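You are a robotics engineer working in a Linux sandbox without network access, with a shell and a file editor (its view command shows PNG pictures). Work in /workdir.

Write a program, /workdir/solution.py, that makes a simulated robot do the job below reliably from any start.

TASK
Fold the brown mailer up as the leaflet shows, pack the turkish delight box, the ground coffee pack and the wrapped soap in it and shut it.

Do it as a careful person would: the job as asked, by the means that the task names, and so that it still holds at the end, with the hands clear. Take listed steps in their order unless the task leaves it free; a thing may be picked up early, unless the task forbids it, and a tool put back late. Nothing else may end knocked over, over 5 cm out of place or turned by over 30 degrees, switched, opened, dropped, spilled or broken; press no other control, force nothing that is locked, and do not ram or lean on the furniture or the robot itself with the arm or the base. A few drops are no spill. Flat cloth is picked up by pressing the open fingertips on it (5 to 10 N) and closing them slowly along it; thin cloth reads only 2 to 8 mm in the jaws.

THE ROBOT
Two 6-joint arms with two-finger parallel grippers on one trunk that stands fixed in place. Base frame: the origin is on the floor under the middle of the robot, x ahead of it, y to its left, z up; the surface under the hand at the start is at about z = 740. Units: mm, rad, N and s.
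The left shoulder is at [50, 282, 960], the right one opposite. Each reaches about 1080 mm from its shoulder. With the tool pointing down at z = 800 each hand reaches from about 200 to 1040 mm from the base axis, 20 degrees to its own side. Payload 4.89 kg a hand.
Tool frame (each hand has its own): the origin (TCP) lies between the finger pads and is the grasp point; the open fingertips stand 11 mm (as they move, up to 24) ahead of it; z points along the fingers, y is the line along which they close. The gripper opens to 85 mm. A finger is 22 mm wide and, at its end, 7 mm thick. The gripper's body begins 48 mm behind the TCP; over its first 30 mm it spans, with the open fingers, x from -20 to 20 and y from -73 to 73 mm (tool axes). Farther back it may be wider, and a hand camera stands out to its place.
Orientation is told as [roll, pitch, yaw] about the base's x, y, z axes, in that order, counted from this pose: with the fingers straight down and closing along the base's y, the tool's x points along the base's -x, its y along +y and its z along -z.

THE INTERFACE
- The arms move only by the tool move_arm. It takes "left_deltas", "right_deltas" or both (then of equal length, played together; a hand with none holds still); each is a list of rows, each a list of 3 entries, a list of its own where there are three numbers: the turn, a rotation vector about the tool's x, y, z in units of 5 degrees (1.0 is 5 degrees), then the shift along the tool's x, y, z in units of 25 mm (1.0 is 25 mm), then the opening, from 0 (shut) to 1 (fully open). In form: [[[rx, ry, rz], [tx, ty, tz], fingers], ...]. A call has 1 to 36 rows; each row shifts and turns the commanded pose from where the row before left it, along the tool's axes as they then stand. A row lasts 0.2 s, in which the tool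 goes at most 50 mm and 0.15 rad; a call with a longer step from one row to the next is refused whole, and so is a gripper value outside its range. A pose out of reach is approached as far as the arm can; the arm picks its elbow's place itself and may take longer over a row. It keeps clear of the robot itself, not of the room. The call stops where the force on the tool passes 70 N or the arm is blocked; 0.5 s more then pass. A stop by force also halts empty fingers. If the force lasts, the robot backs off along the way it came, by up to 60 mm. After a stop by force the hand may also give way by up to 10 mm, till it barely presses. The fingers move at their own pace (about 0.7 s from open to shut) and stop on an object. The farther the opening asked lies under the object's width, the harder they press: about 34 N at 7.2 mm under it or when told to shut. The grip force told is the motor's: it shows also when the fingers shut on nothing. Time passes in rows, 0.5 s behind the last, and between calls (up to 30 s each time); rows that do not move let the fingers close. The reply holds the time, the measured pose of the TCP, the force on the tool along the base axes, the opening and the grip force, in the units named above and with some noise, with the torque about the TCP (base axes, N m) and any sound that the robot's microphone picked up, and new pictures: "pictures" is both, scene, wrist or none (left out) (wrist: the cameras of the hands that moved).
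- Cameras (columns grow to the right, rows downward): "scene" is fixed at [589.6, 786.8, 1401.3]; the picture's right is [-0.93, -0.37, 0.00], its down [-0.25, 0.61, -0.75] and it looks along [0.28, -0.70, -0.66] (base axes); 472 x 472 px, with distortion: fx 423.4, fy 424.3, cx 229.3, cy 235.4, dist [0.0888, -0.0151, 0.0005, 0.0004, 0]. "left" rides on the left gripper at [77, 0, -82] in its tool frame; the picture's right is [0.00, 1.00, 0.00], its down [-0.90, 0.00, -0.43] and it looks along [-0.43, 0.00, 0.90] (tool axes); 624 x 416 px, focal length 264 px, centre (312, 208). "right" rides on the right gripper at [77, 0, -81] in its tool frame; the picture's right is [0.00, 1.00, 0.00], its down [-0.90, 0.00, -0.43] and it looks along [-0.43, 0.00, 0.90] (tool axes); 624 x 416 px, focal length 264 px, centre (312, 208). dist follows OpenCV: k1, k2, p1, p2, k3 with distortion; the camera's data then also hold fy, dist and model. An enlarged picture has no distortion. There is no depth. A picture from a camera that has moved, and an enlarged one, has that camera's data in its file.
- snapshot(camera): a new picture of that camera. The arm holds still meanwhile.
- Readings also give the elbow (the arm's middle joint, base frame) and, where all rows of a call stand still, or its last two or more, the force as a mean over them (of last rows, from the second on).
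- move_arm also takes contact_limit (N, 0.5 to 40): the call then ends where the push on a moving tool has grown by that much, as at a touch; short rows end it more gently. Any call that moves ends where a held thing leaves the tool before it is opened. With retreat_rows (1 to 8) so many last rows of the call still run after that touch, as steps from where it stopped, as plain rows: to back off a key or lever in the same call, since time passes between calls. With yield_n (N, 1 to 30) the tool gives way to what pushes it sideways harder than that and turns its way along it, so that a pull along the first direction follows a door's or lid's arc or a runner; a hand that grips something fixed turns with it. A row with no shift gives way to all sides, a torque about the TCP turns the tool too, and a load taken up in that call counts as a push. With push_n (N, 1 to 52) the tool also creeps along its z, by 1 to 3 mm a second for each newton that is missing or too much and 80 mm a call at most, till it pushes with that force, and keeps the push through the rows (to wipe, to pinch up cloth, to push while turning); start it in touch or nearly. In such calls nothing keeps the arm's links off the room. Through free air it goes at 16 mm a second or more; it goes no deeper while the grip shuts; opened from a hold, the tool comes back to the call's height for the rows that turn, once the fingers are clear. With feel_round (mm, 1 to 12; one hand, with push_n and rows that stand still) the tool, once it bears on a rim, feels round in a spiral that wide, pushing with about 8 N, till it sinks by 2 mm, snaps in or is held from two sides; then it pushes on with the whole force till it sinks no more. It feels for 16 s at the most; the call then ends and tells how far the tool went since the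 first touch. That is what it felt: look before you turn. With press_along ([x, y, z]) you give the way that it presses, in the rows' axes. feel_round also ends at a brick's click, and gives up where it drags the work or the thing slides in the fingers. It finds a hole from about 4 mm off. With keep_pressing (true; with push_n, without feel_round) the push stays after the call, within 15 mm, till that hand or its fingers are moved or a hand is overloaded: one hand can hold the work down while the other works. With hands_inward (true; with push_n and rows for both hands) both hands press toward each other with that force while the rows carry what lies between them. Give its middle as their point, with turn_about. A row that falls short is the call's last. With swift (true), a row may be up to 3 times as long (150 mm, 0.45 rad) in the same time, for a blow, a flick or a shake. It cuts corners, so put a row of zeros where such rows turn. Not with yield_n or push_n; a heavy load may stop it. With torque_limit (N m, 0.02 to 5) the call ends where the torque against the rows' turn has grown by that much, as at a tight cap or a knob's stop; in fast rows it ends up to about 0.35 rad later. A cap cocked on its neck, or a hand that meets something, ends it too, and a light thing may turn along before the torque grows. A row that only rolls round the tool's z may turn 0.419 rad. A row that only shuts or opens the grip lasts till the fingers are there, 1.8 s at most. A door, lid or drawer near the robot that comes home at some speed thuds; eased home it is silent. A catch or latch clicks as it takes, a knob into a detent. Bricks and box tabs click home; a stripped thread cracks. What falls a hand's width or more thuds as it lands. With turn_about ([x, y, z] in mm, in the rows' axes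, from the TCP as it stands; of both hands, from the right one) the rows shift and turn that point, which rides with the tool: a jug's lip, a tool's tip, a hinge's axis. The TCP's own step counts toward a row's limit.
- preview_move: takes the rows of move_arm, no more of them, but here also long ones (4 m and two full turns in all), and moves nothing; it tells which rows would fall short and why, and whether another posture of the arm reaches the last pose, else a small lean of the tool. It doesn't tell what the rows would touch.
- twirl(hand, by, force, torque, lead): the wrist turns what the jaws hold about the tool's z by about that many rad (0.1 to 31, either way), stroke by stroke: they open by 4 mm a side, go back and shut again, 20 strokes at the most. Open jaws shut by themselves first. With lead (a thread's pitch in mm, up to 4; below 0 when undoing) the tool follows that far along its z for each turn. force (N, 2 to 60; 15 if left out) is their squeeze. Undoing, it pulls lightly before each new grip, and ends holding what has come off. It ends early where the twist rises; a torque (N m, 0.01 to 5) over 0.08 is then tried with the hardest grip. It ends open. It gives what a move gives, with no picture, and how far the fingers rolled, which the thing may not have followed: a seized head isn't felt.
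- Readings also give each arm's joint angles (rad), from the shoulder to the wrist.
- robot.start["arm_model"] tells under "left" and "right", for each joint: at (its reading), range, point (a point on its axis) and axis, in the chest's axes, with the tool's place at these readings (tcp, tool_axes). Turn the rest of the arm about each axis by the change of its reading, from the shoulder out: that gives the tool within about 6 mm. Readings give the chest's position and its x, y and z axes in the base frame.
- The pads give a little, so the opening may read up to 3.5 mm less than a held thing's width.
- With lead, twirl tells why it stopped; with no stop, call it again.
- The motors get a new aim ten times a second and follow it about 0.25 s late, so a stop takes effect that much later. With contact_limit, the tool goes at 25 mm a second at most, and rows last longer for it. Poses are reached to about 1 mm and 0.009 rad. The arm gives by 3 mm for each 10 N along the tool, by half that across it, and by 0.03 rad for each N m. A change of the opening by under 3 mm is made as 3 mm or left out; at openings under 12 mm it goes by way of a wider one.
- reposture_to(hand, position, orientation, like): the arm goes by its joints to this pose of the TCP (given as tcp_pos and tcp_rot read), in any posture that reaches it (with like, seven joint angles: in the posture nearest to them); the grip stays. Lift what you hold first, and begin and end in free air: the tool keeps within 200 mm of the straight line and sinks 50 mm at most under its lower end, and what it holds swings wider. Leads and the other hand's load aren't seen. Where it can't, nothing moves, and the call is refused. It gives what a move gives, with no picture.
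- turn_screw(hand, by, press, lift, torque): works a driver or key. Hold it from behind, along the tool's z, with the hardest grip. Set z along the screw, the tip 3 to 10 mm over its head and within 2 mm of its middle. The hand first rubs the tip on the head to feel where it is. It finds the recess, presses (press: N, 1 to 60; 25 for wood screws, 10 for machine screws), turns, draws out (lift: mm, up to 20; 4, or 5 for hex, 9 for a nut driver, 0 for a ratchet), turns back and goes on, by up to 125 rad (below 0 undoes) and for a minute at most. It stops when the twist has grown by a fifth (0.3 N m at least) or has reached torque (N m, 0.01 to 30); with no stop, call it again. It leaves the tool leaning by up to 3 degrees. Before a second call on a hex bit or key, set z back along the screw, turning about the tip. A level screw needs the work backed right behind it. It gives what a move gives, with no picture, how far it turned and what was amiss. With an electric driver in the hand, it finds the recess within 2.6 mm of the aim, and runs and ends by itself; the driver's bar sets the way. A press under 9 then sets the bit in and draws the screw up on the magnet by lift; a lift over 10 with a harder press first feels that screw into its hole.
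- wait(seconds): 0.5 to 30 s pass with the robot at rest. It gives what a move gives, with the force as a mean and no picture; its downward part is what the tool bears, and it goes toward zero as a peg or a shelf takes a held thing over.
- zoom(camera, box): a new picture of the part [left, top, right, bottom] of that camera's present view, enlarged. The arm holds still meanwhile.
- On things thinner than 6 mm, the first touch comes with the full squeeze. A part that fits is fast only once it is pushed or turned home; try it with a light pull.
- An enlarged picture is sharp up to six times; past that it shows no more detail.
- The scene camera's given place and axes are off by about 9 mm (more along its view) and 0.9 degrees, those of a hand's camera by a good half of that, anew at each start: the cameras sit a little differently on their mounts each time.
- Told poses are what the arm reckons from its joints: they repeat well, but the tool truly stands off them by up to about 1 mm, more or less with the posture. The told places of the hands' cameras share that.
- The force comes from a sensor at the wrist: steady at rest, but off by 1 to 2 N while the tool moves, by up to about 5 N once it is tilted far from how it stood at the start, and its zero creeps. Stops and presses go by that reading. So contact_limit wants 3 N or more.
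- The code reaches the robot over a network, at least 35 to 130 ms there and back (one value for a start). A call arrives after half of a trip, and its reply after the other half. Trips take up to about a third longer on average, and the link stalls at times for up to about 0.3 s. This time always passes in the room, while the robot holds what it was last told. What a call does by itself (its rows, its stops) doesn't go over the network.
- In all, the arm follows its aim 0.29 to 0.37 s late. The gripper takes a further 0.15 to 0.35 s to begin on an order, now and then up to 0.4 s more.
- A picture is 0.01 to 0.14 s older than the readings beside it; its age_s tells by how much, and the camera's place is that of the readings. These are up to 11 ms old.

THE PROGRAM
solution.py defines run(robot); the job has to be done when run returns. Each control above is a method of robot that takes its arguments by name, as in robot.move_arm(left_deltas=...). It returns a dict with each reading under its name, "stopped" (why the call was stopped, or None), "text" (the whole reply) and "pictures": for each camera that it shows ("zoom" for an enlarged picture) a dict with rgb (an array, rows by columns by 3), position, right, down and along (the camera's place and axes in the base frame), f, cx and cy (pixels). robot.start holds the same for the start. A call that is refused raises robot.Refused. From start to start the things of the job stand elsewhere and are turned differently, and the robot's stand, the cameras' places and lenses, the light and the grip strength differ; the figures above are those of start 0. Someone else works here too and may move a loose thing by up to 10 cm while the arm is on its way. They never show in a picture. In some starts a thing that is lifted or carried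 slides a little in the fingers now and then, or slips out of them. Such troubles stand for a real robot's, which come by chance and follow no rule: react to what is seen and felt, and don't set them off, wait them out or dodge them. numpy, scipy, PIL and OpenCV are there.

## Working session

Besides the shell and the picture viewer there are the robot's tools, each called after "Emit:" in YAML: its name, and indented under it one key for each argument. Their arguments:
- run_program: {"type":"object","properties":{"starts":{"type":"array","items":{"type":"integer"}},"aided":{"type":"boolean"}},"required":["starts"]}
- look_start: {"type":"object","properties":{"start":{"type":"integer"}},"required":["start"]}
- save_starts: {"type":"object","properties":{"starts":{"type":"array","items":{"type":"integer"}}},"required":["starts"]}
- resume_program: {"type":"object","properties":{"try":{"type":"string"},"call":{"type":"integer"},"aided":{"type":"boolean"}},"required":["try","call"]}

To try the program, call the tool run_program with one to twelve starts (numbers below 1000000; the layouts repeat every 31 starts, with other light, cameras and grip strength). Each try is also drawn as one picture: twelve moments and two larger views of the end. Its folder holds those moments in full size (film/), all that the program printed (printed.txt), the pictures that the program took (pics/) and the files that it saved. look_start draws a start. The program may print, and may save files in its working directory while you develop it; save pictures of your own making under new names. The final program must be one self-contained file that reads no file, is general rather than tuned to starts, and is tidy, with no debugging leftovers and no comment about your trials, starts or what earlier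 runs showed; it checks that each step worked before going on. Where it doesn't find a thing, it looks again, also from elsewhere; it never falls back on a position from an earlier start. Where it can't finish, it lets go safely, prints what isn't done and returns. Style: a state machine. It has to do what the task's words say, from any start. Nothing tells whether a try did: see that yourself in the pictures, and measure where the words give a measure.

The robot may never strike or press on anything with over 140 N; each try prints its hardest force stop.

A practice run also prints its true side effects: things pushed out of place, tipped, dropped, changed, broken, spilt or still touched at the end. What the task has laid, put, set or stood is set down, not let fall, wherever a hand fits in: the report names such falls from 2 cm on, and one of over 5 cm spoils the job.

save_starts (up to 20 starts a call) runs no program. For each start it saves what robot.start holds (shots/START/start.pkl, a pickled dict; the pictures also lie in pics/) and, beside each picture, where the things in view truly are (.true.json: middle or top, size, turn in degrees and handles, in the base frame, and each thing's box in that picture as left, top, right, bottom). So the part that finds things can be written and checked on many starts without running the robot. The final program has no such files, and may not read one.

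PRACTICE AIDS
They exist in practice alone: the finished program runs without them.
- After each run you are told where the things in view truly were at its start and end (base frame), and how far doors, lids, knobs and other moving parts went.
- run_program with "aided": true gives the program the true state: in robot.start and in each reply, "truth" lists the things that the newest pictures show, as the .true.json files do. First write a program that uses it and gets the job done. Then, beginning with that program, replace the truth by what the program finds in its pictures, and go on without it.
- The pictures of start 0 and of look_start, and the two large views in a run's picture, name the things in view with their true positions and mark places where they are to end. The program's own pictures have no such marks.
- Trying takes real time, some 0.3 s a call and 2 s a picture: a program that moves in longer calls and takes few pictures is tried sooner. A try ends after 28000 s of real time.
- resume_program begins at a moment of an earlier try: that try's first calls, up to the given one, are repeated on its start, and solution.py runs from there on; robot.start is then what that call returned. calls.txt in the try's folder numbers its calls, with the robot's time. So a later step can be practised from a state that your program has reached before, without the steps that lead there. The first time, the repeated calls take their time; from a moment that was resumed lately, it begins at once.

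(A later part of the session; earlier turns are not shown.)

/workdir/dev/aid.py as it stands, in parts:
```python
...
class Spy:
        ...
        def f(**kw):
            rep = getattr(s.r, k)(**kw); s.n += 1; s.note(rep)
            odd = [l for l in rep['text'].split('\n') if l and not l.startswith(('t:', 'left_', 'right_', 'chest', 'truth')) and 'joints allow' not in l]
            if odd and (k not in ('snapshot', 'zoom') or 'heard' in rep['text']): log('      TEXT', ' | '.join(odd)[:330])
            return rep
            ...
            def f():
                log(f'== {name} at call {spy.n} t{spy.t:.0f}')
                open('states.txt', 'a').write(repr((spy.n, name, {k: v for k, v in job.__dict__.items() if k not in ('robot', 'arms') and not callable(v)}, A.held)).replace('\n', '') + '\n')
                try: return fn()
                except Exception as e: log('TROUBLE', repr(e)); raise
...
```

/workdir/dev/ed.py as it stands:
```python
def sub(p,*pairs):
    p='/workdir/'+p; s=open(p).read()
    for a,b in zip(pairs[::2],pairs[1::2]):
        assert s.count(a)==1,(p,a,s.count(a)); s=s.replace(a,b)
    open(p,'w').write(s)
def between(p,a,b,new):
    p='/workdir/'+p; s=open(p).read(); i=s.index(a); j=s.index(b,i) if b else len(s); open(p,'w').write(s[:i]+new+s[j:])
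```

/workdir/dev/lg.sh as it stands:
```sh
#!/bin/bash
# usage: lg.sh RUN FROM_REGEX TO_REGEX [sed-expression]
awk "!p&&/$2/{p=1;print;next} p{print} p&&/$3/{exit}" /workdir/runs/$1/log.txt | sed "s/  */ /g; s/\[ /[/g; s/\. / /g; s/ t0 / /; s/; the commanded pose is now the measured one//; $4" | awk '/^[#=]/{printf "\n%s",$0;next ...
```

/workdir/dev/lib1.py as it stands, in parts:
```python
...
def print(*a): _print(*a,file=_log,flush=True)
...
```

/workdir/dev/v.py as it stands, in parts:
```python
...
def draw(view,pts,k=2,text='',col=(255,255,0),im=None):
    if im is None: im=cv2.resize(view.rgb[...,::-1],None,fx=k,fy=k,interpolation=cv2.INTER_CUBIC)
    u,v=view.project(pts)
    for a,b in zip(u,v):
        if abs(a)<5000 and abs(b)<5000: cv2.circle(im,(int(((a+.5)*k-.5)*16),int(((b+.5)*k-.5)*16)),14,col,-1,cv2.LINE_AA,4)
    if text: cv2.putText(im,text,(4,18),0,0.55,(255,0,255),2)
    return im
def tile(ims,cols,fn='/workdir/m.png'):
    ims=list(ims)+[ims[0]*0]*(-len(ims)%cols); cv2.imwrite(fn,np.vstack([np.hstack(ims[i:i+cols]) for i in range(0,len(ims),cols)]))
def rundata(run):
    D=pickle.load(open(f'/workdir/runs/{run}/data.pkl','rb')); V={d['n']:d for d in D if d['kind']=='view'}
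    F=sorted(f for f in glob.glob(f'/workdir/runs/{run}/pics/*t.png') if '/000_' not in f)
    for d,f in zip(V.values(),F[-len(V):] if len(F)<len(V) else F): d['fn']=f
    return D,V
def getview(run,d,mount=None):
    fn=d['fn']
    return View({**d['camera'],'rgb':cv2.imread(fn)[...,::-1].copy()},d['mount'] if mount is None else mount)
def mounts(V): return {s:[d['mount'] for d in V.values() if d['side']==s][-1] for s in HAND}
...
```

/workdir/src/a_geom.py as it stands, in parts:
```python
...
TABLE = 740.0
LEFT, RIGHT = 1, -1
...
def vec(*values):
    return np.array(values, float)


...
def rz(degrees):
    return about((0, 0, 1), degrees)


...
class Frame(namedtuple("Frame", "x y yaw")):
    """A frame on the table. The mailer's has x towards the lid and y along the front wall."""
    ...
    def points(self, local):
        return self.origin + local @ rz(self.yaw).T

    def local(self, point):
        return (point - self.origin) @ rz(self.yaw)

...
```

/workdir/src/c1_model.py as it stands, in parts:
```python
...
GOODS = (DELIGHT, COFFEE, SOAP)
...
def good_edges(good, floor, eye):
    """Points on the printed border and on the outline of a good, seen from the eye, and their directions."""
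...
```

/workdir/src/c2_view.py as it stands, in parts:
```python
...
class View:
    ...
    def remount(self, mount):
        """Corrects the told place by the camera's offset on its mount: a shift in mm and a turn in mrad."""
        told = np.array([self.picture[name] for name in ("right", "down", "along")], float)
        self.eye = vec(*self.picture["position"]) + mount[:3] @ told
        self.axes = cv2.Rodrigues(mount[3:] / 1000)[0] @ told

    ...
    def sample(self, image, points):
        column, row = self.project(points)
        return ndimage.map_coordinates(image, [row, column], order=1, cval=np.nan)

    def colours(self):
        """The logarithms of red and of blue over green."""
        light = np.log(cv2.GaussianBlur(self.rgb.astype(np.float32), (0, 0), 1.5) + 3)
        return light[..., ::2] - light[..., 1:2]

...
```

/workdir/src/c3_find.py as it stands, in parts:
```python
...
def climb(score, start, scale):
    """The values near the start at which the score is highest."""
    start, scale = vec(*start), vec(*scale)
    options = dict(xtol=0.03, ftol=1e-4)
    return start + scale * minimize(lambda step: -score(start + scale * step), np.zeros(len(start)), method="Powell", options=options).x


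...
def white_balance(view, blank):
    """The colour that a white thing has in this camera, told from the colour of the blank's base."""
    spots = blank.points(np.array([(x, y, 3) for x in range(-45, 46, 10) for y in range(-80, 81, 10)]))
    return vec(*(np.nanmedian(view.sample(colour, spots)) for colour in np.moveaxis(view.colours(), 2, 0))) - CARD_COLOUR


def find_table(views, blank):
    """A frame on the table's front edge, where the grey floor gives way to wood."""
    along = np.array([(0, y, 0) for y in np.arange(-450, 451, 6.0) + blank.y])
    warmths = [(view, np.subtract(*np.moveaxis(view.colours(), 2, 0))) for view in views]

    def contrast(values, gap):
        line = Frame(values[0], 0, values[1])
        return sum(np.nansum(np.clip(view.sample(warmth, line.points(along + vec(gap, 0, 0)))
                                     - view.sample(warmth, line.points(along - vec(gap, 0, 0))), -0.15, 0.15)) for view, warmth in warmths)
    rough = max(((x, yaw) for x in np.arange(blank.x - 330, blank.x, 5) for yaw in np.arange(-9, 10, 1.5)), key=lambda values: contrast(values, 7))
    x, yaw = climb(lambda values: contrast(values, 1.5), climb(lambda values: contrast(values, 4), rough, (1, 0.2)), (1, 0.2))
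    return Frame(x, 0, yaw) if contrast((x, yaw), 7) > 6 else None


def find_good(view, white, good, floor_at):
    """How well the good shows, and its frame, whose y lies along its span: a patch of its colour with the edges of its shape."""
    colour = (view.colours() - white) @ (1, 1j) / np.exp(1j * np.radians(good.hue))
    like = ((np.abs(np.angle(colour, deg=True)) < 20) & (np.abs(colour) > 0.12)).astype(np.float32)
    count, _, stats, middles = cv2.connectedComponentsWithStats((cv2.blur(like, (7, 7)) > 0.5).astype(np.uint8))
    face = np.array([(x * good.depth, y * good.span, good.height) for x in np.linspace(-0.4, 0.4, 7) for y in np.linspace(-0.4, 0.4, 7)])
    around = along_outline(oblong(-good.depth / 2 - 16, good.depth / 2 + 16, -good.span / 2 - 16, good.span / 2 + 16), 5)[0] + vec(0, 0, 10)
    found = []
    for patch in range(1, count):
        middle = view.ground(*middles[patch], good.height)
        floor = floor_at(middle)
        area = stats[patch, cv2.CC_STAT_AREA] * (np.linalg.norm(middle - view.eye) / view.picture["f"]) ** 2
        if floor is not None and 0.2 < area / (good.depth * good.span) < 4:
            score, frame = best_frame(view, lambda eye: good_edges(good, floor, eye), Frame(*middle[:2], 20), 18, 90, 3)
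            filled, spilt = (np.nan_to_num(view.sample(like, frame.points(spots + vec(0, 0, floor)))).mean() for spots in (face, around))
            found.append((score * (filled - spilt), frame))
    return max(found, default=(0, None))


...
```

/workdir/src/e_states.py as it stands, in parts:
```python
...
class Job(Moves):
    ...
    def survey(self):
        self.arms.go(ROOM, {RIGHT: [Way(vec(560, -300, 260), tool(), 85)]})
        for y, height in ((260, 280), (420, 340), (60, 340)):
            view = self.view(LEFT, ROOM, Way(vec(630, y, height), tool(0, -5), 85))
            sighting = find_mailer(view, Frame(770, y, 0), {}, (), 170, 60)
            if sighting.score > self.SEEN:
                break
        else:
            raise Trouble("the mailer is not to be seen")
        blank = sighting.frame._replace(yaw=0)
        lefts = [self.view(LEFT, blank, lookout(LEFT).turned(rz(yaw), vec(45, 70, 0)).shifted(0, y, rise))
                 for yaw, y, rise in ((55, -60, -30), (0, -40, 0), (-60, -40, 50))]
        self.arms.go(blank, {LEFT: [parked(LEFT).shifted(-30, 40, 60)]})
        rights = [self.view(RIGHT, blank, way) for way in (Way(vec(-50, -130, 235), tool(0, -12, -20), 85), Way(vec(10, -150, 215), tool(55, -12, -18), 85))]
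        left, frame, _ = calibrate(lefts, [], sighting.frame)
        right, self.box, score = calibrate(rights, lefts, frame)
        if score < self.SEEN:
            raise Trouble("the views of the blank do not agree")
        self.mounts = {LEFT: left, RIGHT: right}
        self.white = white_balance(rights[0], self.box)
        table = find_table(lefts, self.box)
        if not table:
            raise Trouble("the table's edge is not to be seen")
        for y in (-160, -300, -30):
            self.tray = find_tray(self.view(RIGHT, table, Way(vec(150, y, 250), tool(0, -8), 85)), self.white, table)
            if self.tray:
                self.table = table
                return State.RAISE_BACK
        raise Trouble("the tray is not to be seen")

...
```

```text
truly, at the start (base frame, mm): brown mailer middle [756.0, 217.0, 741.0], turned -75.0 degrees; turkish delight box middle [710.0, -120.0, 755.0], turned -90.0 degrees; brown mailer inside top [760.0, 218.0, 743.0], turned -75.0 degrees; ground coffee pack middle [775.0, -215.0, 754.0], turned -90.0 degrees; wrapped soap middle [835.0, -115.0, 754.0], turned -90.0 degrees; cream goods tray middle [770.0, -165.0, 747.0], turned -90.0 degrees; brown mailer left front ear middle [636.0, 313.0, 741.0], turned to -0.0 degrees (shut 90.0, open 0.0); brown mailer left wall top middle [714.0, 377.0, 741.0], turned to 0.0 degrees (shut 90.0, open 0.0); brown mailer left outer wall middle [723.0, 343.0, 741.0], turned to 0.0 degrees (shut 90.0, open 0.0); brown mailer left inner wall middle [706.0, 410.0, 741.0], turned to 0.0 degrees (shut 90.0, open 0.0); brown mailer left back ear middle [814.0, 359.0, 741.0], turned to 0.0 degrees (shut 90.0, open 0.0); brown mailer front wall middle [666.0, 194.0, 741.0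], turned to 0.0 degrees (shut 90.0, open 0.0); brown mailer right inner wall middle [806.0, 25.0, 741.0], turned to 0.0 degrees (shut 90.0, open 0.0); brown mailer back wall middle [846.0, 241.0, 741.0], turned to -0.0 degrees (shut 90.0, open 0.0); orange napkin middle [1019.0, -367.0, 758.0], its own corners [[1027.0, -348.0, 741.0], [1121.0, -393.0, 741.0], [931.0, -357.0, 780.0], [883.0, -353.0, 741.0]], 22% lying open; brown mailer right wall top middle [797.0, 58.0, 741.0], turned to 0.0 degrees (shut 90.0, open 0.0)
truly, at the end (base frame, mm): brown mailer middle [695.0, 239.0, 741.0], turned -85.0 degrees; turkish delight box middle [710.0, -120.0, 755.0], turned -90.0 degrees; brown mailer inside top [699.0, 239.0, 743.0], turned -85.0 degrees; ground coffee pack middle [775.0, -215.0, 754.0], turned -90.0 degrees; wrapped soap middle [835.0, -115.0, 754.0], turned -90.0 degrees; brown mailer left inner wall middle [679.0, 438.0, 742.0], turned to -0.0 degrees (shut 90.0, open 0.0); brown mailer right inner wall middle [710.0, 41.0, 742.0], turned to -0.0 degrees (shut 90.0, open 0.0); brown mailer left wall top middle [682.0, 403.0, 742.0], turned to -0.1 degrees (shut 90.0, open 0.0); brown mailer right wall top middle [708.0, 75.0, 742.0], turned to 0.0 degrees (shut 90.0, open 0.0); brown mailer left outer wall middle [684.0, 369.0, 742.0], turned to 0.1 degrees (shut 90.0, open 0.0); brown mailer left front ear middle [593.0, 354.0, 742.0], turned to 0.3 degrees (shut 90.0, open 0.0); brown mailer right front ear middle [613.0, 110.0, 742.0], turned to 0.3 degrees (shut 90.0, open 0.0); brown mailer right outer wall middle [705.0, 110.0, 742.0], turned to 0.1 degrees (shut 90.0, open 0.0); brown mailer left back ear middle [776.0, 368.0, 742.0], turned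 to 0.4 degrees (shut 90.0, open 0.0); brown mailer right back ear middle [796.0, 124.0, 742.0], turned to 0.4 degrees (shut 90.0, open 0.0); brown mailer front wall middle [602.0, 232.0, 742.0], turned to 0.2 degrees (shut 90.0, open 0.0)
truly, parts that move: brown mailer left front ear turns from 90 (shut) to 0 (open) degrees: -0 at the start, -0 to 0.3 on the way, 0.3 at the end; brown mailer left wall top turns from 90 (shut) to 0 (open) degrees: 0 at the start, -0.1 to 0 on the way, -0.1 at the end; brown mailer left outer wall turns from 90 (shut) to 0 (open) degrees: 0 at the start, 0 to 0.1 on the way, 0.1 at the end; brown mailer left inner wall turns from 90 (shut) to 0 (open) degrees: 0 at the start, 0 to 0 on the way, -0 at the end; brown mailer left back ear turns from 90 (shut) to 0 (open) degrees: 0 at the start, 0 to 0.4 on the way, 0.4 at the end; brown mailer front wall turns from 90 (shut) to 0 (open) degrees: 0 at the start, 0 to 0.2 on the way, 0.2 at the end; brown mailer right inner wall turns from 90 (shut) to 0 (open) degrees: 0 at the start, 0 to 0 on the way, -0 at the end; brown mailer back wall turns from 90 (shut) to 0 (open) degrees: -0 at the start, -0 to -0 on the way, 0 at the end
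Trouble in creasing the back wall: the fingers met something on their way to the blank
Trouble in creasing the back wall: the fingers met something on their way to the blank
Trouble in creasing the back wall: the fingers met something on their way to the blank
Not done: creasing the back wall; standing the back wall up; standing the front wall up; folding the ears in; rolling the side walls over the ears; packing the goods; creasing the tuck flap; shutting the lid

start 18: the program ran to its end; ended at 412 s after 305 calls; force stops 0; side effects: none; picture: runs/024_start18/film.png
truly, at the start (base frame, mm): brown mailer middle [749.0, 243.0, 741.0], turned -114.0 degrees; turkish delight box middle [710.0, -120.0, 755.0], turned -90.0 degrees; brown mailer inside top [753.0, 242.0, 743.0], turned -114.0 degrees; ground coffee pack middle [775.0, -215.0, 754.0], turned -90.0 degrees; wrapped soap middle [835.0, -115.0, 754.0], turned -90.0 degrees; brown mailer front wall middle [664.0, 281.0, 741.0], turned to 0.0 degrees (shut 90.0, open 0.0); brown mailer left front ear middle [715.0, 392.0, 741.0], turned to -0.0 degrees (shut 90.0, open 0.0); brown mailer left outer wall middle [802.0, 362.0, 741.0], turned to 0.0 degrees (shut 90.0, open 0.0); brown mailer right front ear middle [615.0, 169.0, 741.0], turned to -0.0 degrees (shut 90.0, open 0.0); brown mailer left wall top middle [816.0, 394.0, 741.0], turned to 0.0 degrees (shut 90.0, open 0.0); brown mailer left inner wall middle [830.0, 425.0, 741.0], turned to 0.0 degrees (shut 90.0, open 0.0); brown mailer right outer wall middle [696.0, 125.0, 741.0], turned to 0.0 degrees (shut 90.0, open 0.0); brown mailer back wall middle [834.0, 205.0, 741.0], turned to -0.0 degrees (shut 90.0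, open 0.0); brown mailer left back ear middle [883.0, 318.0, 741.0], turned to 0.0 degrees (shut 90.0, open 0.0); brown mailer right wall top middle [682.0, 93.0, 741.0], turned to 0.0 degrees (shut 90.0, open 0.0); brown mailer right inner wall middle [668.0, 61.0, 741.0], turned to 0.0 degrees (shut 90.0, open 0.0)
truly, at the end (base frame, mm): brown mailer middle [648.0, 139.0, 741.0], turned -93.0 degrees; turkish delight box middle [773.0, -93.0, 755.0], turned -84.0 degrees; brown mailer inside top [652.0, 139.0, 743.0], turned -93.0 degrees; ground coffee pack middle [775.0, -215.0, 754.0], turned -90.0 degrees; wrapped soap middle [835.0, -115.0, 754.0], turned -90.0 degrees; brown mailer left lid wing middle [713.0, 246.0, 865.0], turned to 1.4 degrees (shut 90.0, open 0.0); brown mailer right lid wing middle [703.0, 26.0, 865.0], turned to 1.3 degrees (shut 90.0, open 0.0); brown mailer left wall top middle [653.0, 234.0, 805.0], turned to 83.7 degrees (shut 90.0, open 0.0); brown mailer right wall top middle [643.0, 44.0, 805.0], turned to 83.3 degrees (shut 90.0, open 0.0); brown mailer left front ear middle [619.0, 235.0, 772.0], turned to 89.5 degrees (shut 90.0, open 0.0); brown mailer left outer wall middle [653.0, 237.0, 773.0], turned to 89.6 degrees (shut 90.0, open 0.0); brown mailer right outer wall middle [643.0, 40.0, 773.0], turned to 89.6 degrees (shut 90.0, open 0.0); brown mailer left inner wall middle [652.0, 230.0, 774.0], turned to 95.6 degrees (shut 90.0, open 0.0); brown mailer right inner wall middle [643.0, 48.0, 774.0], turned to 96.0 degrees (shut 90.0, open 0.0); brown mailer left back ear middle [687.0, 232.0, 772.0], turned to 89.5 degrees (shut 90.0, open 0.0); brown mailer tuck flap middle [707.0, 136.0, 952.0], turned to 0.0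 degrees (shut 90.0, open 0.0)
truly, parts that move: brown mailer front wall turns from 90 (shut) to 0 (open) degrees: 0 at the start, -0.4 to 162.2 on the way, 89.8 at the end; brown mailer left front ear turns from 90 (shut) to 0 (open) degrees: -0 at the start, -76.3 to 160.7 on the way, 89.5 at the end; brown mailer left outer wall turns from 90 (shut) to 0 (open) degrees: 0 at the start, -0.9 to 90.4 on the way, 89.6 at the end; brown mailer right front ear turns from 90 (shut) to 0 (open) degrees: -0 at the start, -76.3 to 161.7 on the way, 89.5 at the end; brown mailer left wall top turns from 90 (shut) to 0 (open) degrees: 0 at the start, -0.8 to 99.4 on the way, 83.7 at the end; brown mailer left inner wall turns from 90 (shut) to 0 (open) degrees: 0 at the start, -0.1 to 100.5 on the way, 95.6 at the end; brown mailer right outer wall turns from 90 (shut) to 0 (open) degrees: 0 at the start, 0 to 90.3 on the way, 89.6 at the end; brown mailer back wall turns from 90 (shut) to 0 (open) degrees: -0 at the start, -0 to 162.1 on the way, 89.8 at the end
Trouble in packing the goods: the fingers met something on their way to the turkish delight box
Trouble in packing the goods: the fingers met something on their way to the turkish delight box
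Trouble in packing the goods: the fingers met something on their way to the turkish delight box
Not done: packing the goods; creasing the tuck flap; shutting the lid
```

```bash
cd /workdir; grep -h TABLE runs/023_*/log.txt runs/024_*/log.txt | tr '\n' ' '; echo; W=200 dev/lg.sh 024_start12 "== raise" "TROUBLE"; cat > /tmp/e.py <<'E'
exec(open('/workdir/dev/v.py').read())
ims=[]
for run in ('024_start12','024_start16','024_start17','024_start13'):
    D,V=rundata(run)
    d=[d for d in V.values() if d['who']=='hold_blank' or d['who']=='look'][1]; v=getview(run,d); t=Frame(*d['table'])
    ims.append(cv2.resize(draw(v,t.points(np.array([(0,y,0) for y in range(-300,700,10)])),2,run),None,fx=.6,fy=.6))
tile(ims,2)
E
python3 /tmp/e.py
```

```text
  TABLE (580.1,0.0,0.1)   TABLE (628.6,0.0,-0.5)   TABLE (578.4,0.0,-0.6)   TABLE (677.1,0.0,-0.1)   TABLE (577.5,0.0,-2.4)   TABLE (576.3,0.0,-0.4)   TABLE (579.0,0.0,-0.2)   TABLE (581.6,0.0,-0.1)   TABLE (575.8,0.0,-1.8)   TABLE (625.7,0.0,-0.5)   TABLE (577.9,0.0,-2.7)   TABLE (623.2,0.0,-4.0)   TABLE (580.0,0.0,-0.2)   TABLE (577.6,0.0,-0.6)   TABLE (579.7,0.0,-0.4)   TABLE (622.1,0.0,-4.0)   TABLE (623.9,0.0,-4.0)   TABLE (577.7,0.0,-2.3)   TABLE (582.0,0.0,0.0)   TABLE (576.9,0.0,-2.0) 

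== raise_back at call 23 t0
#24 t39 hold_blank r:[-218.3 -291.4 204.3] e[-1 -0.2 -0.7] F[0.1 -1.3 0.5] w85.1 | (792,238,-0.3) 
#26 t40 look l:[-37.8 69.5 224.8] e[0.2 -0.5 -0.2] F[0.2 0.6 0.5] w85.1 | SEE #27 left (791.8,237.3,-0.7) score 0.183 0.3s err [-0.2 -0.7 -0.4] 
#29 t44 drag l:[15.8 -0.3 3.8] e[0.8 -0.3 5.8] F[-3.2 -0 11.6] w85.8 | (792,238,-0.6) 
#31 t47 drag l:[-99.8 -10.4 58.5] e[0.4 0.5 0.5] F[-0.2 -0.8 -0.3] w85.1 | (701,236,-2.0) 
#33 t50 look l:[-38.5 70.6 224.7] e[-0.5 0.6 -0.3] F[0 -0.2 0.8] w85.1 | SEE #34 left (701.1,234.8,-2.4) score 0.180 0.3s err [0.1 -1.2 -0.4] 
#36 t52 hold_blank r:[-170.3 -129.7 150 ] e[-0.3 0.3 0 ] F[0.6 0.3 0.3] w40.3 | (701,236,-2.0) 
#38 t56 pinch r:[-132.2 -41 1 ] e[-0.3 -0.1 -0.5] F[-1.2 -0.6 2.2] w40.3 | (701,236,-2.0)  | TEXT stopped in row 5 (right hand): the force on the tool changed by as much as was asked; the commanded po
#40 t58 pinch r:[-125.5 -35.2 0.5] e[0 0 0.] F[-3.1 -0.7 2.9] w40.3 | (701,236,-2.0)  |TROUBLE Trouble('the fingers met something on their way to the blank')
```

View /workdir/m.png

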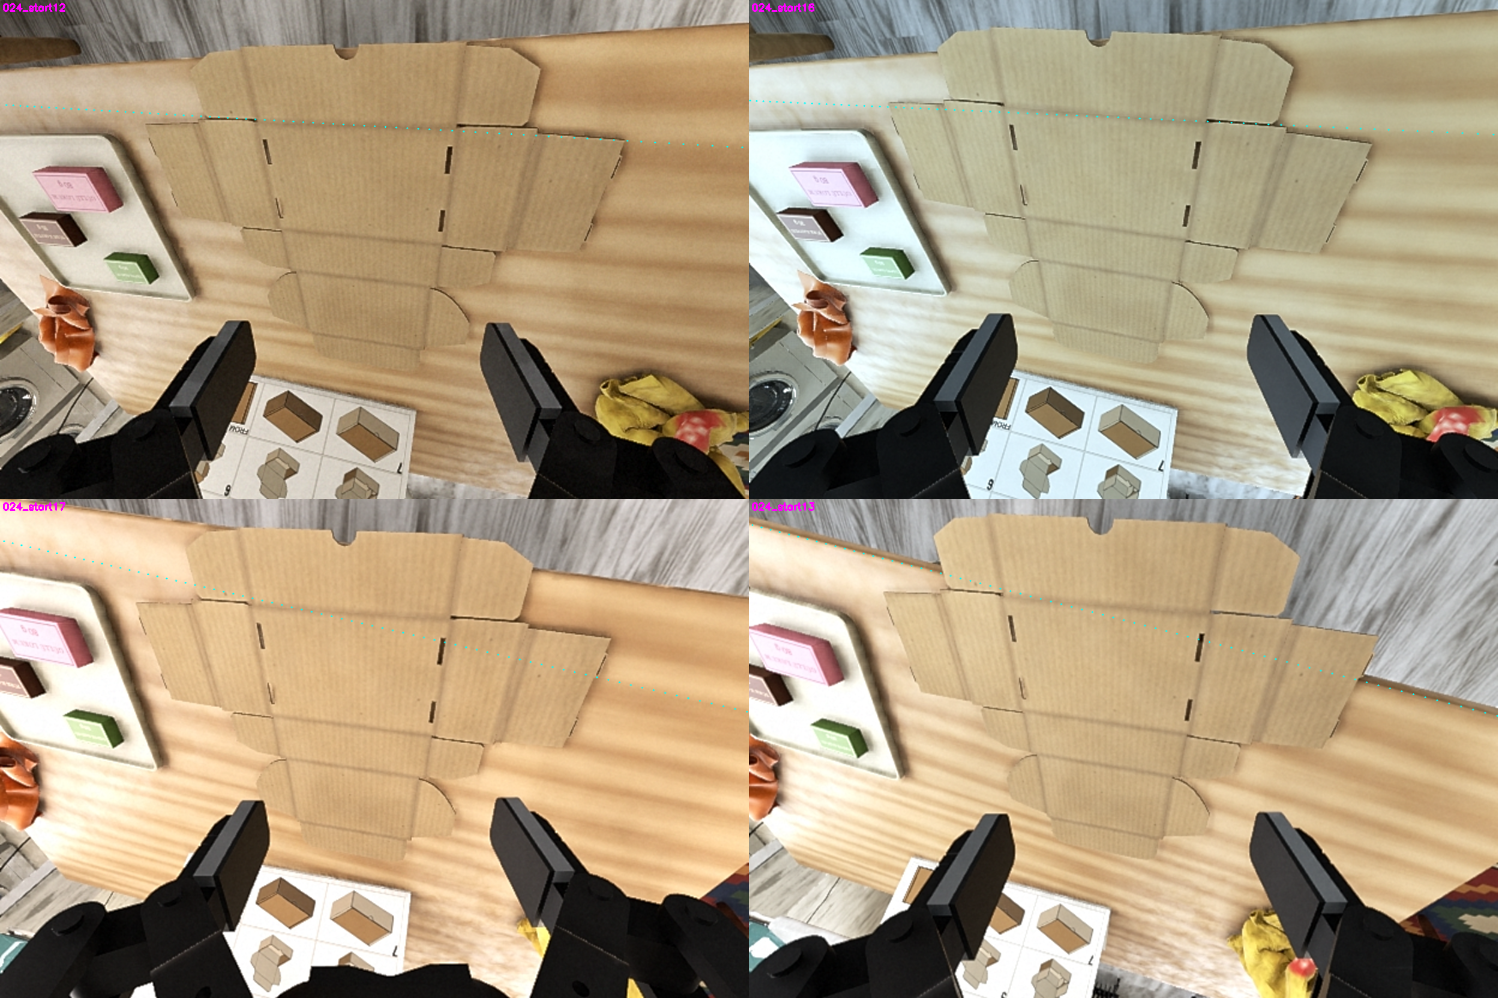

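```bash
cd /workdir; cat > /tmp/e.py <<'E'
exec(open('/workdir/dev/v.py').read())
ims=[]
for run in ('024_start12','024_start18','023_start2','024_start8'):
    D,V=rundata(run); S=[d for d in V.values() if d['who'] in('survey','<listcomp>')]; M=mounts(V)
    for d in S[1:4]:
        v=getview(run,d,M[LEFT]); f=Frame(*d['frame']); w=white_balance(v,f)
        warm=np.subtract(*np.moveaxis(v.colours()-w,2,0))
        ims.append(cv2.resize(np.vstack([v.rgb[...,::-1],cv2.applyColorMap(np.clip((warm+0.2)*255,0,255).astype(np.uint8),cv2.COLORMAP_JET)]),None,fx=.4,fy=.4,interpolation=cv2.INTER_AREA))
tile(ims,6)
E
python3 /tmp/e.py
```

```text
(no output)
```

View /workdir/m.png

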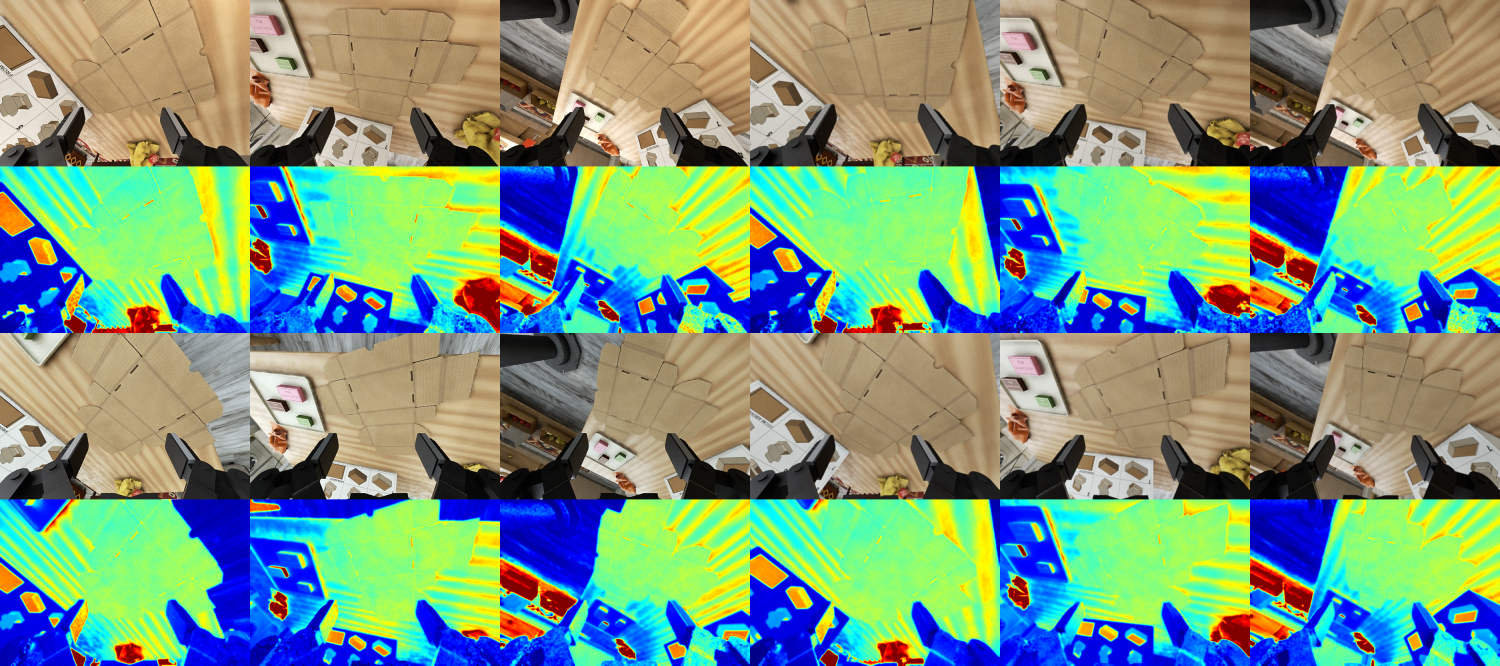

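```bash
cd /workdir; cat > /tmp/p.py <<'E'
exec(open('/workdir/dev/ed.py').read())
between('src/c3_find.py','def find_table(','def find_good(','''def find_table(views, white, blank):
    """A frame on the table's front edge, where the grey floor gives way to wood."""
    along = np.array([(0, y, 0) for y in np.arange(-450, 451, 6.0) + blank.y])
    woods = [(view, np.clip((view.colours() - white) @ (5, -5), -0.5, 0.5)) for view in views]

    def contrast(values, gap):
        line = Frame(values[0], 0, values[1])
        return sum(np.nansum(view.sample(wood, line.points(along + vec(gap, 0, 0))) - view.sample(wood, line.points(along - vec(gap, 0, 0))))
                   for view, wood in woods)
    lines = ((x, yaw) for x in np.arange(blank.x - 330, blank.x, 5) for yaw in np.arange(-9, 10, 1.5))
    line = max(lines, key=lambda values: contrast(values, 7) + contrast(values, 20))
    for gap in (4, 1.5):
        line = climb(lambda values: contrast(values, gap), line, (1, 0.2))
    return Frame(line[0], 0, line[1]) if contrast(line, 7) > 30 else None


''')
sub('src/e_states.py','''        table = find_table(lefts, self.box)
''','''        view.remount(left)
        table = find_table([view, *lefts], white_balance(view, self.box), self.box)
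''')
E
python3 /tmp/p.py; cat > /tmp/e.py <<'E'
exec(open('/workdir/dev/v.py').read().replace('xx',"xx"))
src=open('/workdir/src/c3_find.py').read().replace("return Frame(line[0], 0, line[1]) if","print(round(contrast(line,7)),end=' ');return Frame(line[0], 0, line[1]) if"); exec(src)
for r in sorted(glob.glob('/workdir/runs/02[134]_*')):
    run=r.split('/')[-1]
    D,V=rundata(run); S=[d for d in V.values() if d['who'] in('survey','<listcomp>')]; M=mounts(V)
    vs=[getview(run,d,M[LEFT]) for d in S[:4]]; f=Frame(*S[0]['frame'])
    t=find_table(vs,white_balance(vs[0],f),f); print(run,t and vec(*t), vec(*list(V.values())[-1]['table']), white_balance(vs[0],f)*10, white_balance(vs[2],f)*10)
E
python3 /tmp/e.py
```

```text
283 021_start1 [581.8   0.    0.4] [580.4   0.    0.1] [ 0.8 -1.3] [ 0.8 -1.3]
159 021_start10 [628.8   0.   -0.1] [628.6   0.   -0.4] [-0.1 -0.4] [-0.1 -0.5]
175 021_start15 [579.4   0.    0.3] [585.3   0.    0.7] [ 0.2 -0.8] [ 0.2 -0.8]
170 021_start2 [676.4   0.   -0.1] [677.4   0.   -0.1] [-0.  -0.7] [-0.  -0.8]
209 021_start20 [630.9   0.    0.6] [631.    0.    0.4] [ 0.2 -1. ] [ 0.3 -1. ]
169 021_start3 [676.2   0.   -0.5] [670.7   0.   -1.2] [ 0.7 -1.2] [ 0.7 -1.2]
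175 021_start4 [580.9   0.    0.6] [579.5   0.   -1.9] [ 0.4 -1. ] [ 0.4 -1. ]
223 021_start6 [575.3   0.   -0.1] [578.7   0.   -0.3] [ 0.3 -0.6] [ 0.3 -0.7]
283 023_start1 [581.1   0.    0.4] [580.1   0.    0.1] [ 0.8 -1.3] [ 0.8 -1.3]
151 023_start10 [628.7   0.   -0.2] [628.6   0.   -0.5] [-0.1 -0.4] [-0.1 -0.5]
171 023_start15 [575.9   0.   -0.3] [578.4   0.   -0.6] [ 0.2 -0.8] [ 0.2 -0.8]
167 023_start2 [676.5   0.   -0.1] [677.1   0.   -0.1] [-0.  -0.7] [ 0.  -0.8]
175 023_start4 [578.6   0.    0.1] [577.5   0.   -2.4] [ 0.4 -1. ] [ 0.4 -1. ]
204 023_start5 [576.2   0.   -0.3] [576.3   0.   -0.4] [ 0.6 -1. ] [ 0.6 -1. ]
225 023_start6 [575.8   0.   -0.1] [579.    0.   -0.2] [ 0.3 -0.6] [ 0.3 -0.7]
192 023_start7 [578.7   0.    0. ] [581.6   0.   -0.1] [ 0.1 -0.8] [ 0.1 -0.8]
182 023_start8 [576.4   0.   -0.1] [575.8   0.   -1.8] [ 0.2 -0.7] [ 0.2 -0.7]
236 023_start9 [626.6   0.   -0.3] [625.7   0.   -0.5] [ 0.3 -0.9] [ 0.4 -1. ]
258 024_start11 [576.8   0.    0.1] [577.9   0.   -2.7] [ 0.1 -0.8] [ 0.2 -0.8]
183 024_start12 [574.6   0.   -0.4] [623.2   0.   -4. ] [ 0.6 -1.3] [ 0.7 -1.3]
271 024_start13 [577.7   0.   -0.5] [580.    0.   -0.2] [ 0.4 -0.8] [ 0.4 -0.8]
229 024_start14 [575.6   0.   -0.7] [577.6   0.   -0.6] [ 0.2 -0.7] [ 0.2 -0.8]
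172 024_start15 [577.1   0.   -0.1] [579.7   0.   -0.4] [ 0.2 -0.8] [ 0.2 -0.8]
146 024_start16 [573.5   0.   -0.5] [622.1   0.   -4. ] [-0.9  0. ] [-0.8 -0.1]
239 024_start17 [575.    0.   -0.4] [623.9   0.   -4. ] [ 0.7 -1.1] [ 0.8 -1.1]
222 024_start18 [580.4   0.    0.3] [577.7   0.   -2.3] [ 0.5 -1.1] [ 0.5 -1.1]
196 024_start7 [579.9   0.    0.2] [582.   0.   0.] [ 0.1 -0.7] [ 0.1 -0.8]
182 024_start8 [577.5   0.    0.1] [576.9   0.   -2. ] [ 0.2 -0.7] [ 0.2 -0.7]
```

```bash
cd /workdir; sed -i 's/if contrast(line, 7) > 30 else/if contrast(line, 7) > 50 else/' src/c3_find.py; S='s/ [LR]*[BFIOLW][WTE]=[0-9]*//g; s/ e\[[^]]*\]//'; W=260 dev/lg.sh 024_start18 "== pack" "XXX" "$S" | grep -v -E "park|let_go" | head -42;  W=260 dev/lg.sh 024_start15 "== pack" "TROUBLE" "$S" | tail -7
```

```text
== pack at call 237 t0
#238 t340 slide r:[-64 -41.9 28 ] F[-0 -1.7 -0.5] w2.7 | (648,139,-2.9)
#244 t351 pick r:[84.3 -292 250.7] F[-0.6 0.1 0 ] w85.1 | (648,139,-3.0) | delight[75.5 -255.4 15 ] y93 coffee[145.4 -346.9 14 ] y3 t0 soap[200 -243.9 14 ] y3 t0 | GOOD #246 turkish delight box (710.0,-120.7,-89.3) score 0.231 err [-0 -0.7 0.7] 
#248 t355 pick r:[70.6 -256.1 71.6] F[-0.3 -1.8 0.1] w85.1 | (648,139,-2.9) | delight[132.8 -227.5 15 ] y98 coffee[144.9 -347.1 14 ] y3 t0 soap[199.7 -244.1 14 ] y3 t0 | GOOD #250 turkish delight box (773.4,-90.1,96.4) score 0.155 err [0.4 2.9 0.4] 
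#252 t357 pick r:[133.1 -223.3 72 ] F[-0 -1.7 -0.1] w85.1 | (648,139,-2.9) | delight[136.7 -225.3 15 ] y99 coffee[144.9 -347.1 14 ] y3 t0 soap[199.7 -244.1 14 ] y3 t0 | GOOD #254 turkish delight box (774.1,-90.4,96.2) score 0.197 err [1.1 2.6 0.2] 
#256 t360 pick r:[134 -223.7 37.2] F[-0.3 -1.5 0.1] w74.5 | (648,139,-2.9) | delight[136.7 -225.3 15 ] y99 coffee[144.9 -347.1 14 ] y3 t0 soap[199.7 -244.1 14 ] y3 t0 | TEXT stopped in row 5 (right hand): the force on the tool changed by as much as was asked; 
#258 t361 pick r:[134.4 -223.8 26.2] F[-1.3 -1 1.6] w74.5 | (648,139,-2.9) | delight[136.7 -225.3 15 ] y99 coffee[144.9 -347.1 14 ] y3 t0 soap[199.7 -244.1 14 ] y3 t0 |TROUBLE Trouble('the fingers met something on their way to the turkish delight box')
#260 t364 back_off r:[136.6 -274.3 172.4] F[-0.5 -1.3 -0.9] w85.1 | (648,139,-3.0)
== pack at call 262 t367
#263 t369 look r:[-38.6 -70.3 225.4] F[-0.3 -0.6 -0.2] w85.1 | SEE #264 right (646.1,137.9,-2.2) score 0.133 0.2s err [-1.9 -1.1 0.8]  | GOOD #264 turkish delight box not here; got None 0.000 
#266 t371 look r:[-13 0.2 224.8] F[0 -1.1 -0.2] w85.1 | SEE #267 right (646.9,138.4,-2.2) score 0.113 0.2s err [-1.1 -0.6 0.8]  | GOOD #267 turkish delight box not here; got None 0.000 
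#269 t374 pick r:[87 -292.8 249.7] F[-0.6 0.1 0 ] w85.1 | (648,139,-3.0) | delight[137 -225.1 15 ] y99 coffee[145.4 -346.9 14 ] y3 t0 soap[200 -243.9 14 ] y3 t0 | GOOD #271 turkish delight box (773.3,-93.5,96.4) score 0.208 err [0.3 -0.5 0.4] 
#273 t379 pick r:[134.8 -226.1 71.8] F[-0.1 -1.2 -0.2] w85.1 | (648,139,-2.9) | delight[136.7 -225.3 15 ] y99 coffee[144.9 -347.1 14 ] y3 t0 soap[199.7 -244.1 14 ] y3 t0 | GOOD #275 turkish delight box (774.0,-90.6,96.0) score 0.195 err [1 2.4 0 ] 
#277 t381 pick r:[136.5 -223.7 37.4] F[-0.3 -1.5 -0.2] w74.5 | (648,139,-2.9) | delight[136.7 -225.3 15 ] y99 coffee[144.9 -347.1 14 ] y3 t0 soap[199.7 -244.1 14 ] y3 t0 | TEXT stopped in row 5 (right hand): the force on the tool changed by as much as was aske
#279 t383 pick r:[136.8 -223.9 26 ] F[-1.3 -0.9 1.2] w74.5 | (648,139,-2.9) | delight[136.7 -225.3 15 ] y99 coffee[144.9 -347.1 14 ] y3 t0 soap[199.7 -244.1 14 ] y3 t0 |TROUBLE Trouble('the fingers met something on their way to the turkish delight box')
#281 t385 back_off r:[139.4 -274.6 172.4] F[-0 -1.5 -1.1] w85.1 | (648,139,-3.0)
== pack at call 283 t389
#284 t391 look r:[-37.7 -70.8 224.9] F[0.1 -1 0 ] w85.1 | SEE #285 right (645.9,137.8,-2.0) score 0.132 0.2s err [-2.1 -1.2 1 ]  | GOOD #285 turkish delight box not here; got None 0.000 
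#287 t393 look r:[-13.3 -0.4 225.6] F[0.2 -0.9 0.1] w85.1 | SEE #288 right (646.6,138.2,-2.2) score 0.118 0.2s err [-1.4 -0.8 0.8]  | GOOD #288 turkish delight box not here; got None 0.000 
#290 t397 pick r:[85.3 -292.6 249.2] F[-0.3 -0.5 0.2] w85.1 | (648,139,-3.0) | delight[137 -225.1 15 ] y99 coffee[145.4 -346.9 14 ] y3 t0 soap[200 -243.9 14 ] y3 t0 | GOOD #292 turkish delight box (773.6,-93.7,96.3) score 0.208 err [0.6 -0.7 0.3] 
#294 t402 pick r:[135.4 -226.9 72 ] F[-0.2 -1.6 -0.1] w85.1 | (648,139,-2.9) | delight[136.7 -225.3 15 ] y99 coffee[144.9 -347.1 14 ] y3 t0 soap[199.7 -244.1 14 ] y3 t0 | GOOD #296 turkish delight box (774.4,-90.8,96.2) score 0.200 err [1.4 2.2 0.2] 
#298 t404 pick r:[136.4 -223 36.8] F[-0.2 -1.3 -0.1] w74.5 | (648,139,-2.9) | delight[136.7 -225.3 15 ] y99 coffee[144.9 -347.1 14 ] y3 t0 soap[199.7 -244.1 14 ] y3 t0 | TEXT stopped in row 5 (right hand): the force on the tool changed by as much as was asked;
#300 t406 pick r:[137 -223.1 26 ] F[-0.6 -1.8 1.4] w74.5 | (648,139,-2.9) | delight[136.7 -225.3 15 ] y99 coffee[144.9 -347.1 14 ] y3 t0 soap[199.7 -244.1 14 ] y3 t0 |TROUBLE Trouble('the fingers met something on their way to the turkish delight box')
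#302 t408 back_off r:[139.1 -274.2 172.7] F[-0.3 -0.8 -0.9] w85.1 | (648,139,-3.0)

#239 t338 park l:[-47.6 200.3 176.4] F[-0.6 -0.3 0.2] w85.1
#240 t340 pick r:[83.7 -292.3 250.5] F[0 -0.1 -0.4] w85.1 | (647,133,0.0) | delight[63 -253 15.] y90 coffee[128 -348 14.] y0 t0 soap[188 -248 14.] y0 t0 | GOOD #242 turkish delight box (710.0,-120.7,90.1) score 0.245 err [0 -0.7 0.1] 
#244 t344 pick r:[65.9 -252.8 72.3] F[0.3 -0.2 0.8] w85.1 | (647,133,-0.3) | delight[64.3 -252.7 15 ] y90 coffee[129.8 -347.3 14 ] y0 t0 soap[189.3 -247 14 ] y0 t0 | GOOD #246 turkish delight box (709.7,-121.0,90.0) score 0.204 err [-0.3 -1 0 ] 
#248 t346 pick r:[65 -253 37.1] F[0.8 0.2 0.7] w74.5 | (647,133,-0.3) | delight[54.7 -338.7 15 ] y88 coffee[129.8 -347.3 14 ] y0 t0 soap[189.3 -247 14 ] y0 t0
#250 t348 pick r:[65.5 -253.2 12.4] F[0.3 0.1 1.1] w74.5 | (647,133,-0.3) | delight[54.7 -338.7 15 ] y88 coffee[129.8 -347.3 14 ] y0 t0 soap[189.3 -247 14 ] y0 t0
#252 t350 pick r:[65 -252.9 12.1] F[0.6 0.1 0.4] w48.5 | (647,133,-0.3) | delight[54.7 -338.7 15 ] y88 coffee[129.8 -347.3 14 ] y0 t0 soap[189.3 -247 14 ] y0 t0 |TROUBLE Trouble('the right hand missed the turkish delight box')
```

```bash
cd /workdir; cat > /tmp/e.py <<'E'
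exec(open('/workdir/dev/v.py').read())
ims=[]
for run in ('024_start18','024_start15'):
    D,V=rundata(run)
    for e in [e for e in D if e['kind']=='good'][:4]:
        d=V[e['n']]; v=getview(run,d); f=Frame(*e['got'][1]); g=[g for g in GOODS if g.name==e['good']][0]
        print(run,e['n'],[(x.name[-4:],d['truth'][x.name]['centre'],d['truth'][x.name]['yaw']) for x in GOODS])
        ims.append(cv2.resize(draw(v,f.points(good_edges(g,4,f.local(v.eye))[0][::3]),1,f"{run} {e['n']}"),None,fx=.7,fy=.7))
tile(ims,4)
E
python3 /tmp/e.py
```

```text
024_start18 246 [(' box', [710.0, -120.0, 755.0], -90.0), ('pack', [775.0, -215.0, 754.0], -90.0), ('soap', [835.0, -115.0, 754.0], -90.0)]
024_start18 250 [(' box', [773.0, -93.0, 755.0], -84.0), ('pack', [775.0, -215.0, 754.0], -90.0), ('soap', [835.0, -115.0, 754.0], -90.0)]
024_start18 254 [(' box', [773.0, -93.0, 755.0], -84.0), ('pack', [775.0, -215.0, 754.0], -90.0), ('soap', [835.0, -115.0, 754.0], -90.0)]Traceback (most recent call last):
  File "/tmp/e.py", line 6, in <module>
    d=V[e['n']]; v=getview(run,d); f=Frame(*e['got'][1]); g=[g for g in GOODS if g.name==e['good']][0]
                                     ~~~~~^^^^^^^^^^^^^^
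TypeError: __main__.Frame() argument after * must be an iterable, not NoneType
```

View /workdir/m.png

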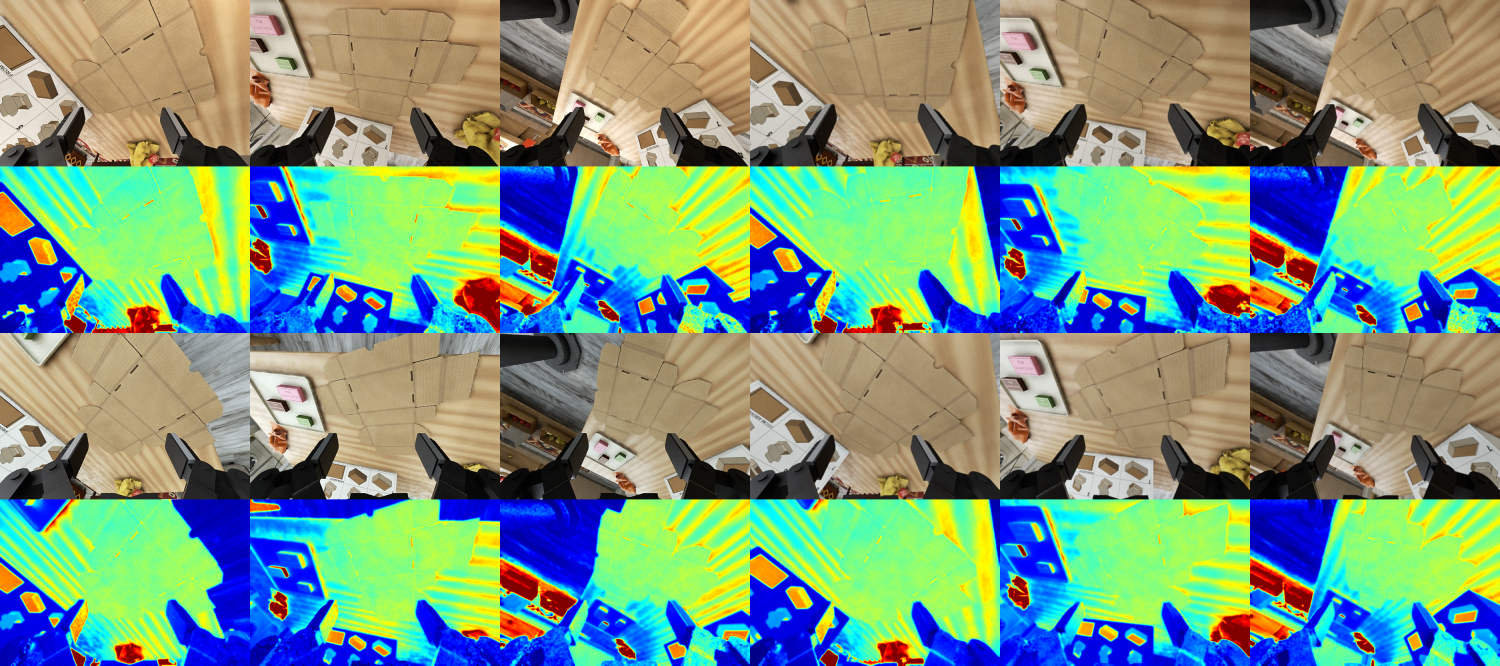

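```bash
cd /workdir; cat > /tmp/e.py <<'E'
exec(open('/workdir/dev/v.py').read())
ims=[]
for r in sorted(glob.glob('/workdir/runs/02[34]_*')):
    run=r.split('/')[-1]
    D,V=rundata(run); out=[]
    for d in V.values():
        if d['who']=='lay':
            g=GOODS[d['packed']]; t=d['truth'][g.name]; tip,axes,w=d['hands'][RIGHT]; f=Frame(*d['box'])
            v=getview(run,d); t0=time.time(); sc,got=find_good(v,d['white'],g,lambda p:tip[2]-TABLE-8)
            out.append(f"{(vec(*t['centre'])-tip-vec(0,0,g.height/2-8))@rz(f.yaw)} t{t['tilt']} {sc:.2f} {got and (got.origin-t['centre'])[:2]@rz(f.yaw)[:2,:2]}")
            if run in('024_start7','024_start8'): ims.append(cv2.resize(draw(v,got.points(good_edges(g,tip[2]-TABLE-8,got.local(v.eye))[0][::2]) if got else tip[None],1,run),None,fx=.8,fy=.8))
    if out: print(run,' | '.join(out).replace('  ',' '))
tile(ims,3)
E
python3 /tmp/e.py
```

```text
Traceback (most recent call last):
  File "/tmp/e.py", line 8, in <module>
    g=GOODS[d['packed']]; t=d['truth'][g.name]; tip,axes,w=d['hands'][RIGHT]; f=Frame(*d['box'])
                                                ^^^^^^^^^^
ValueError: too many values to unpack (expected 3)
```

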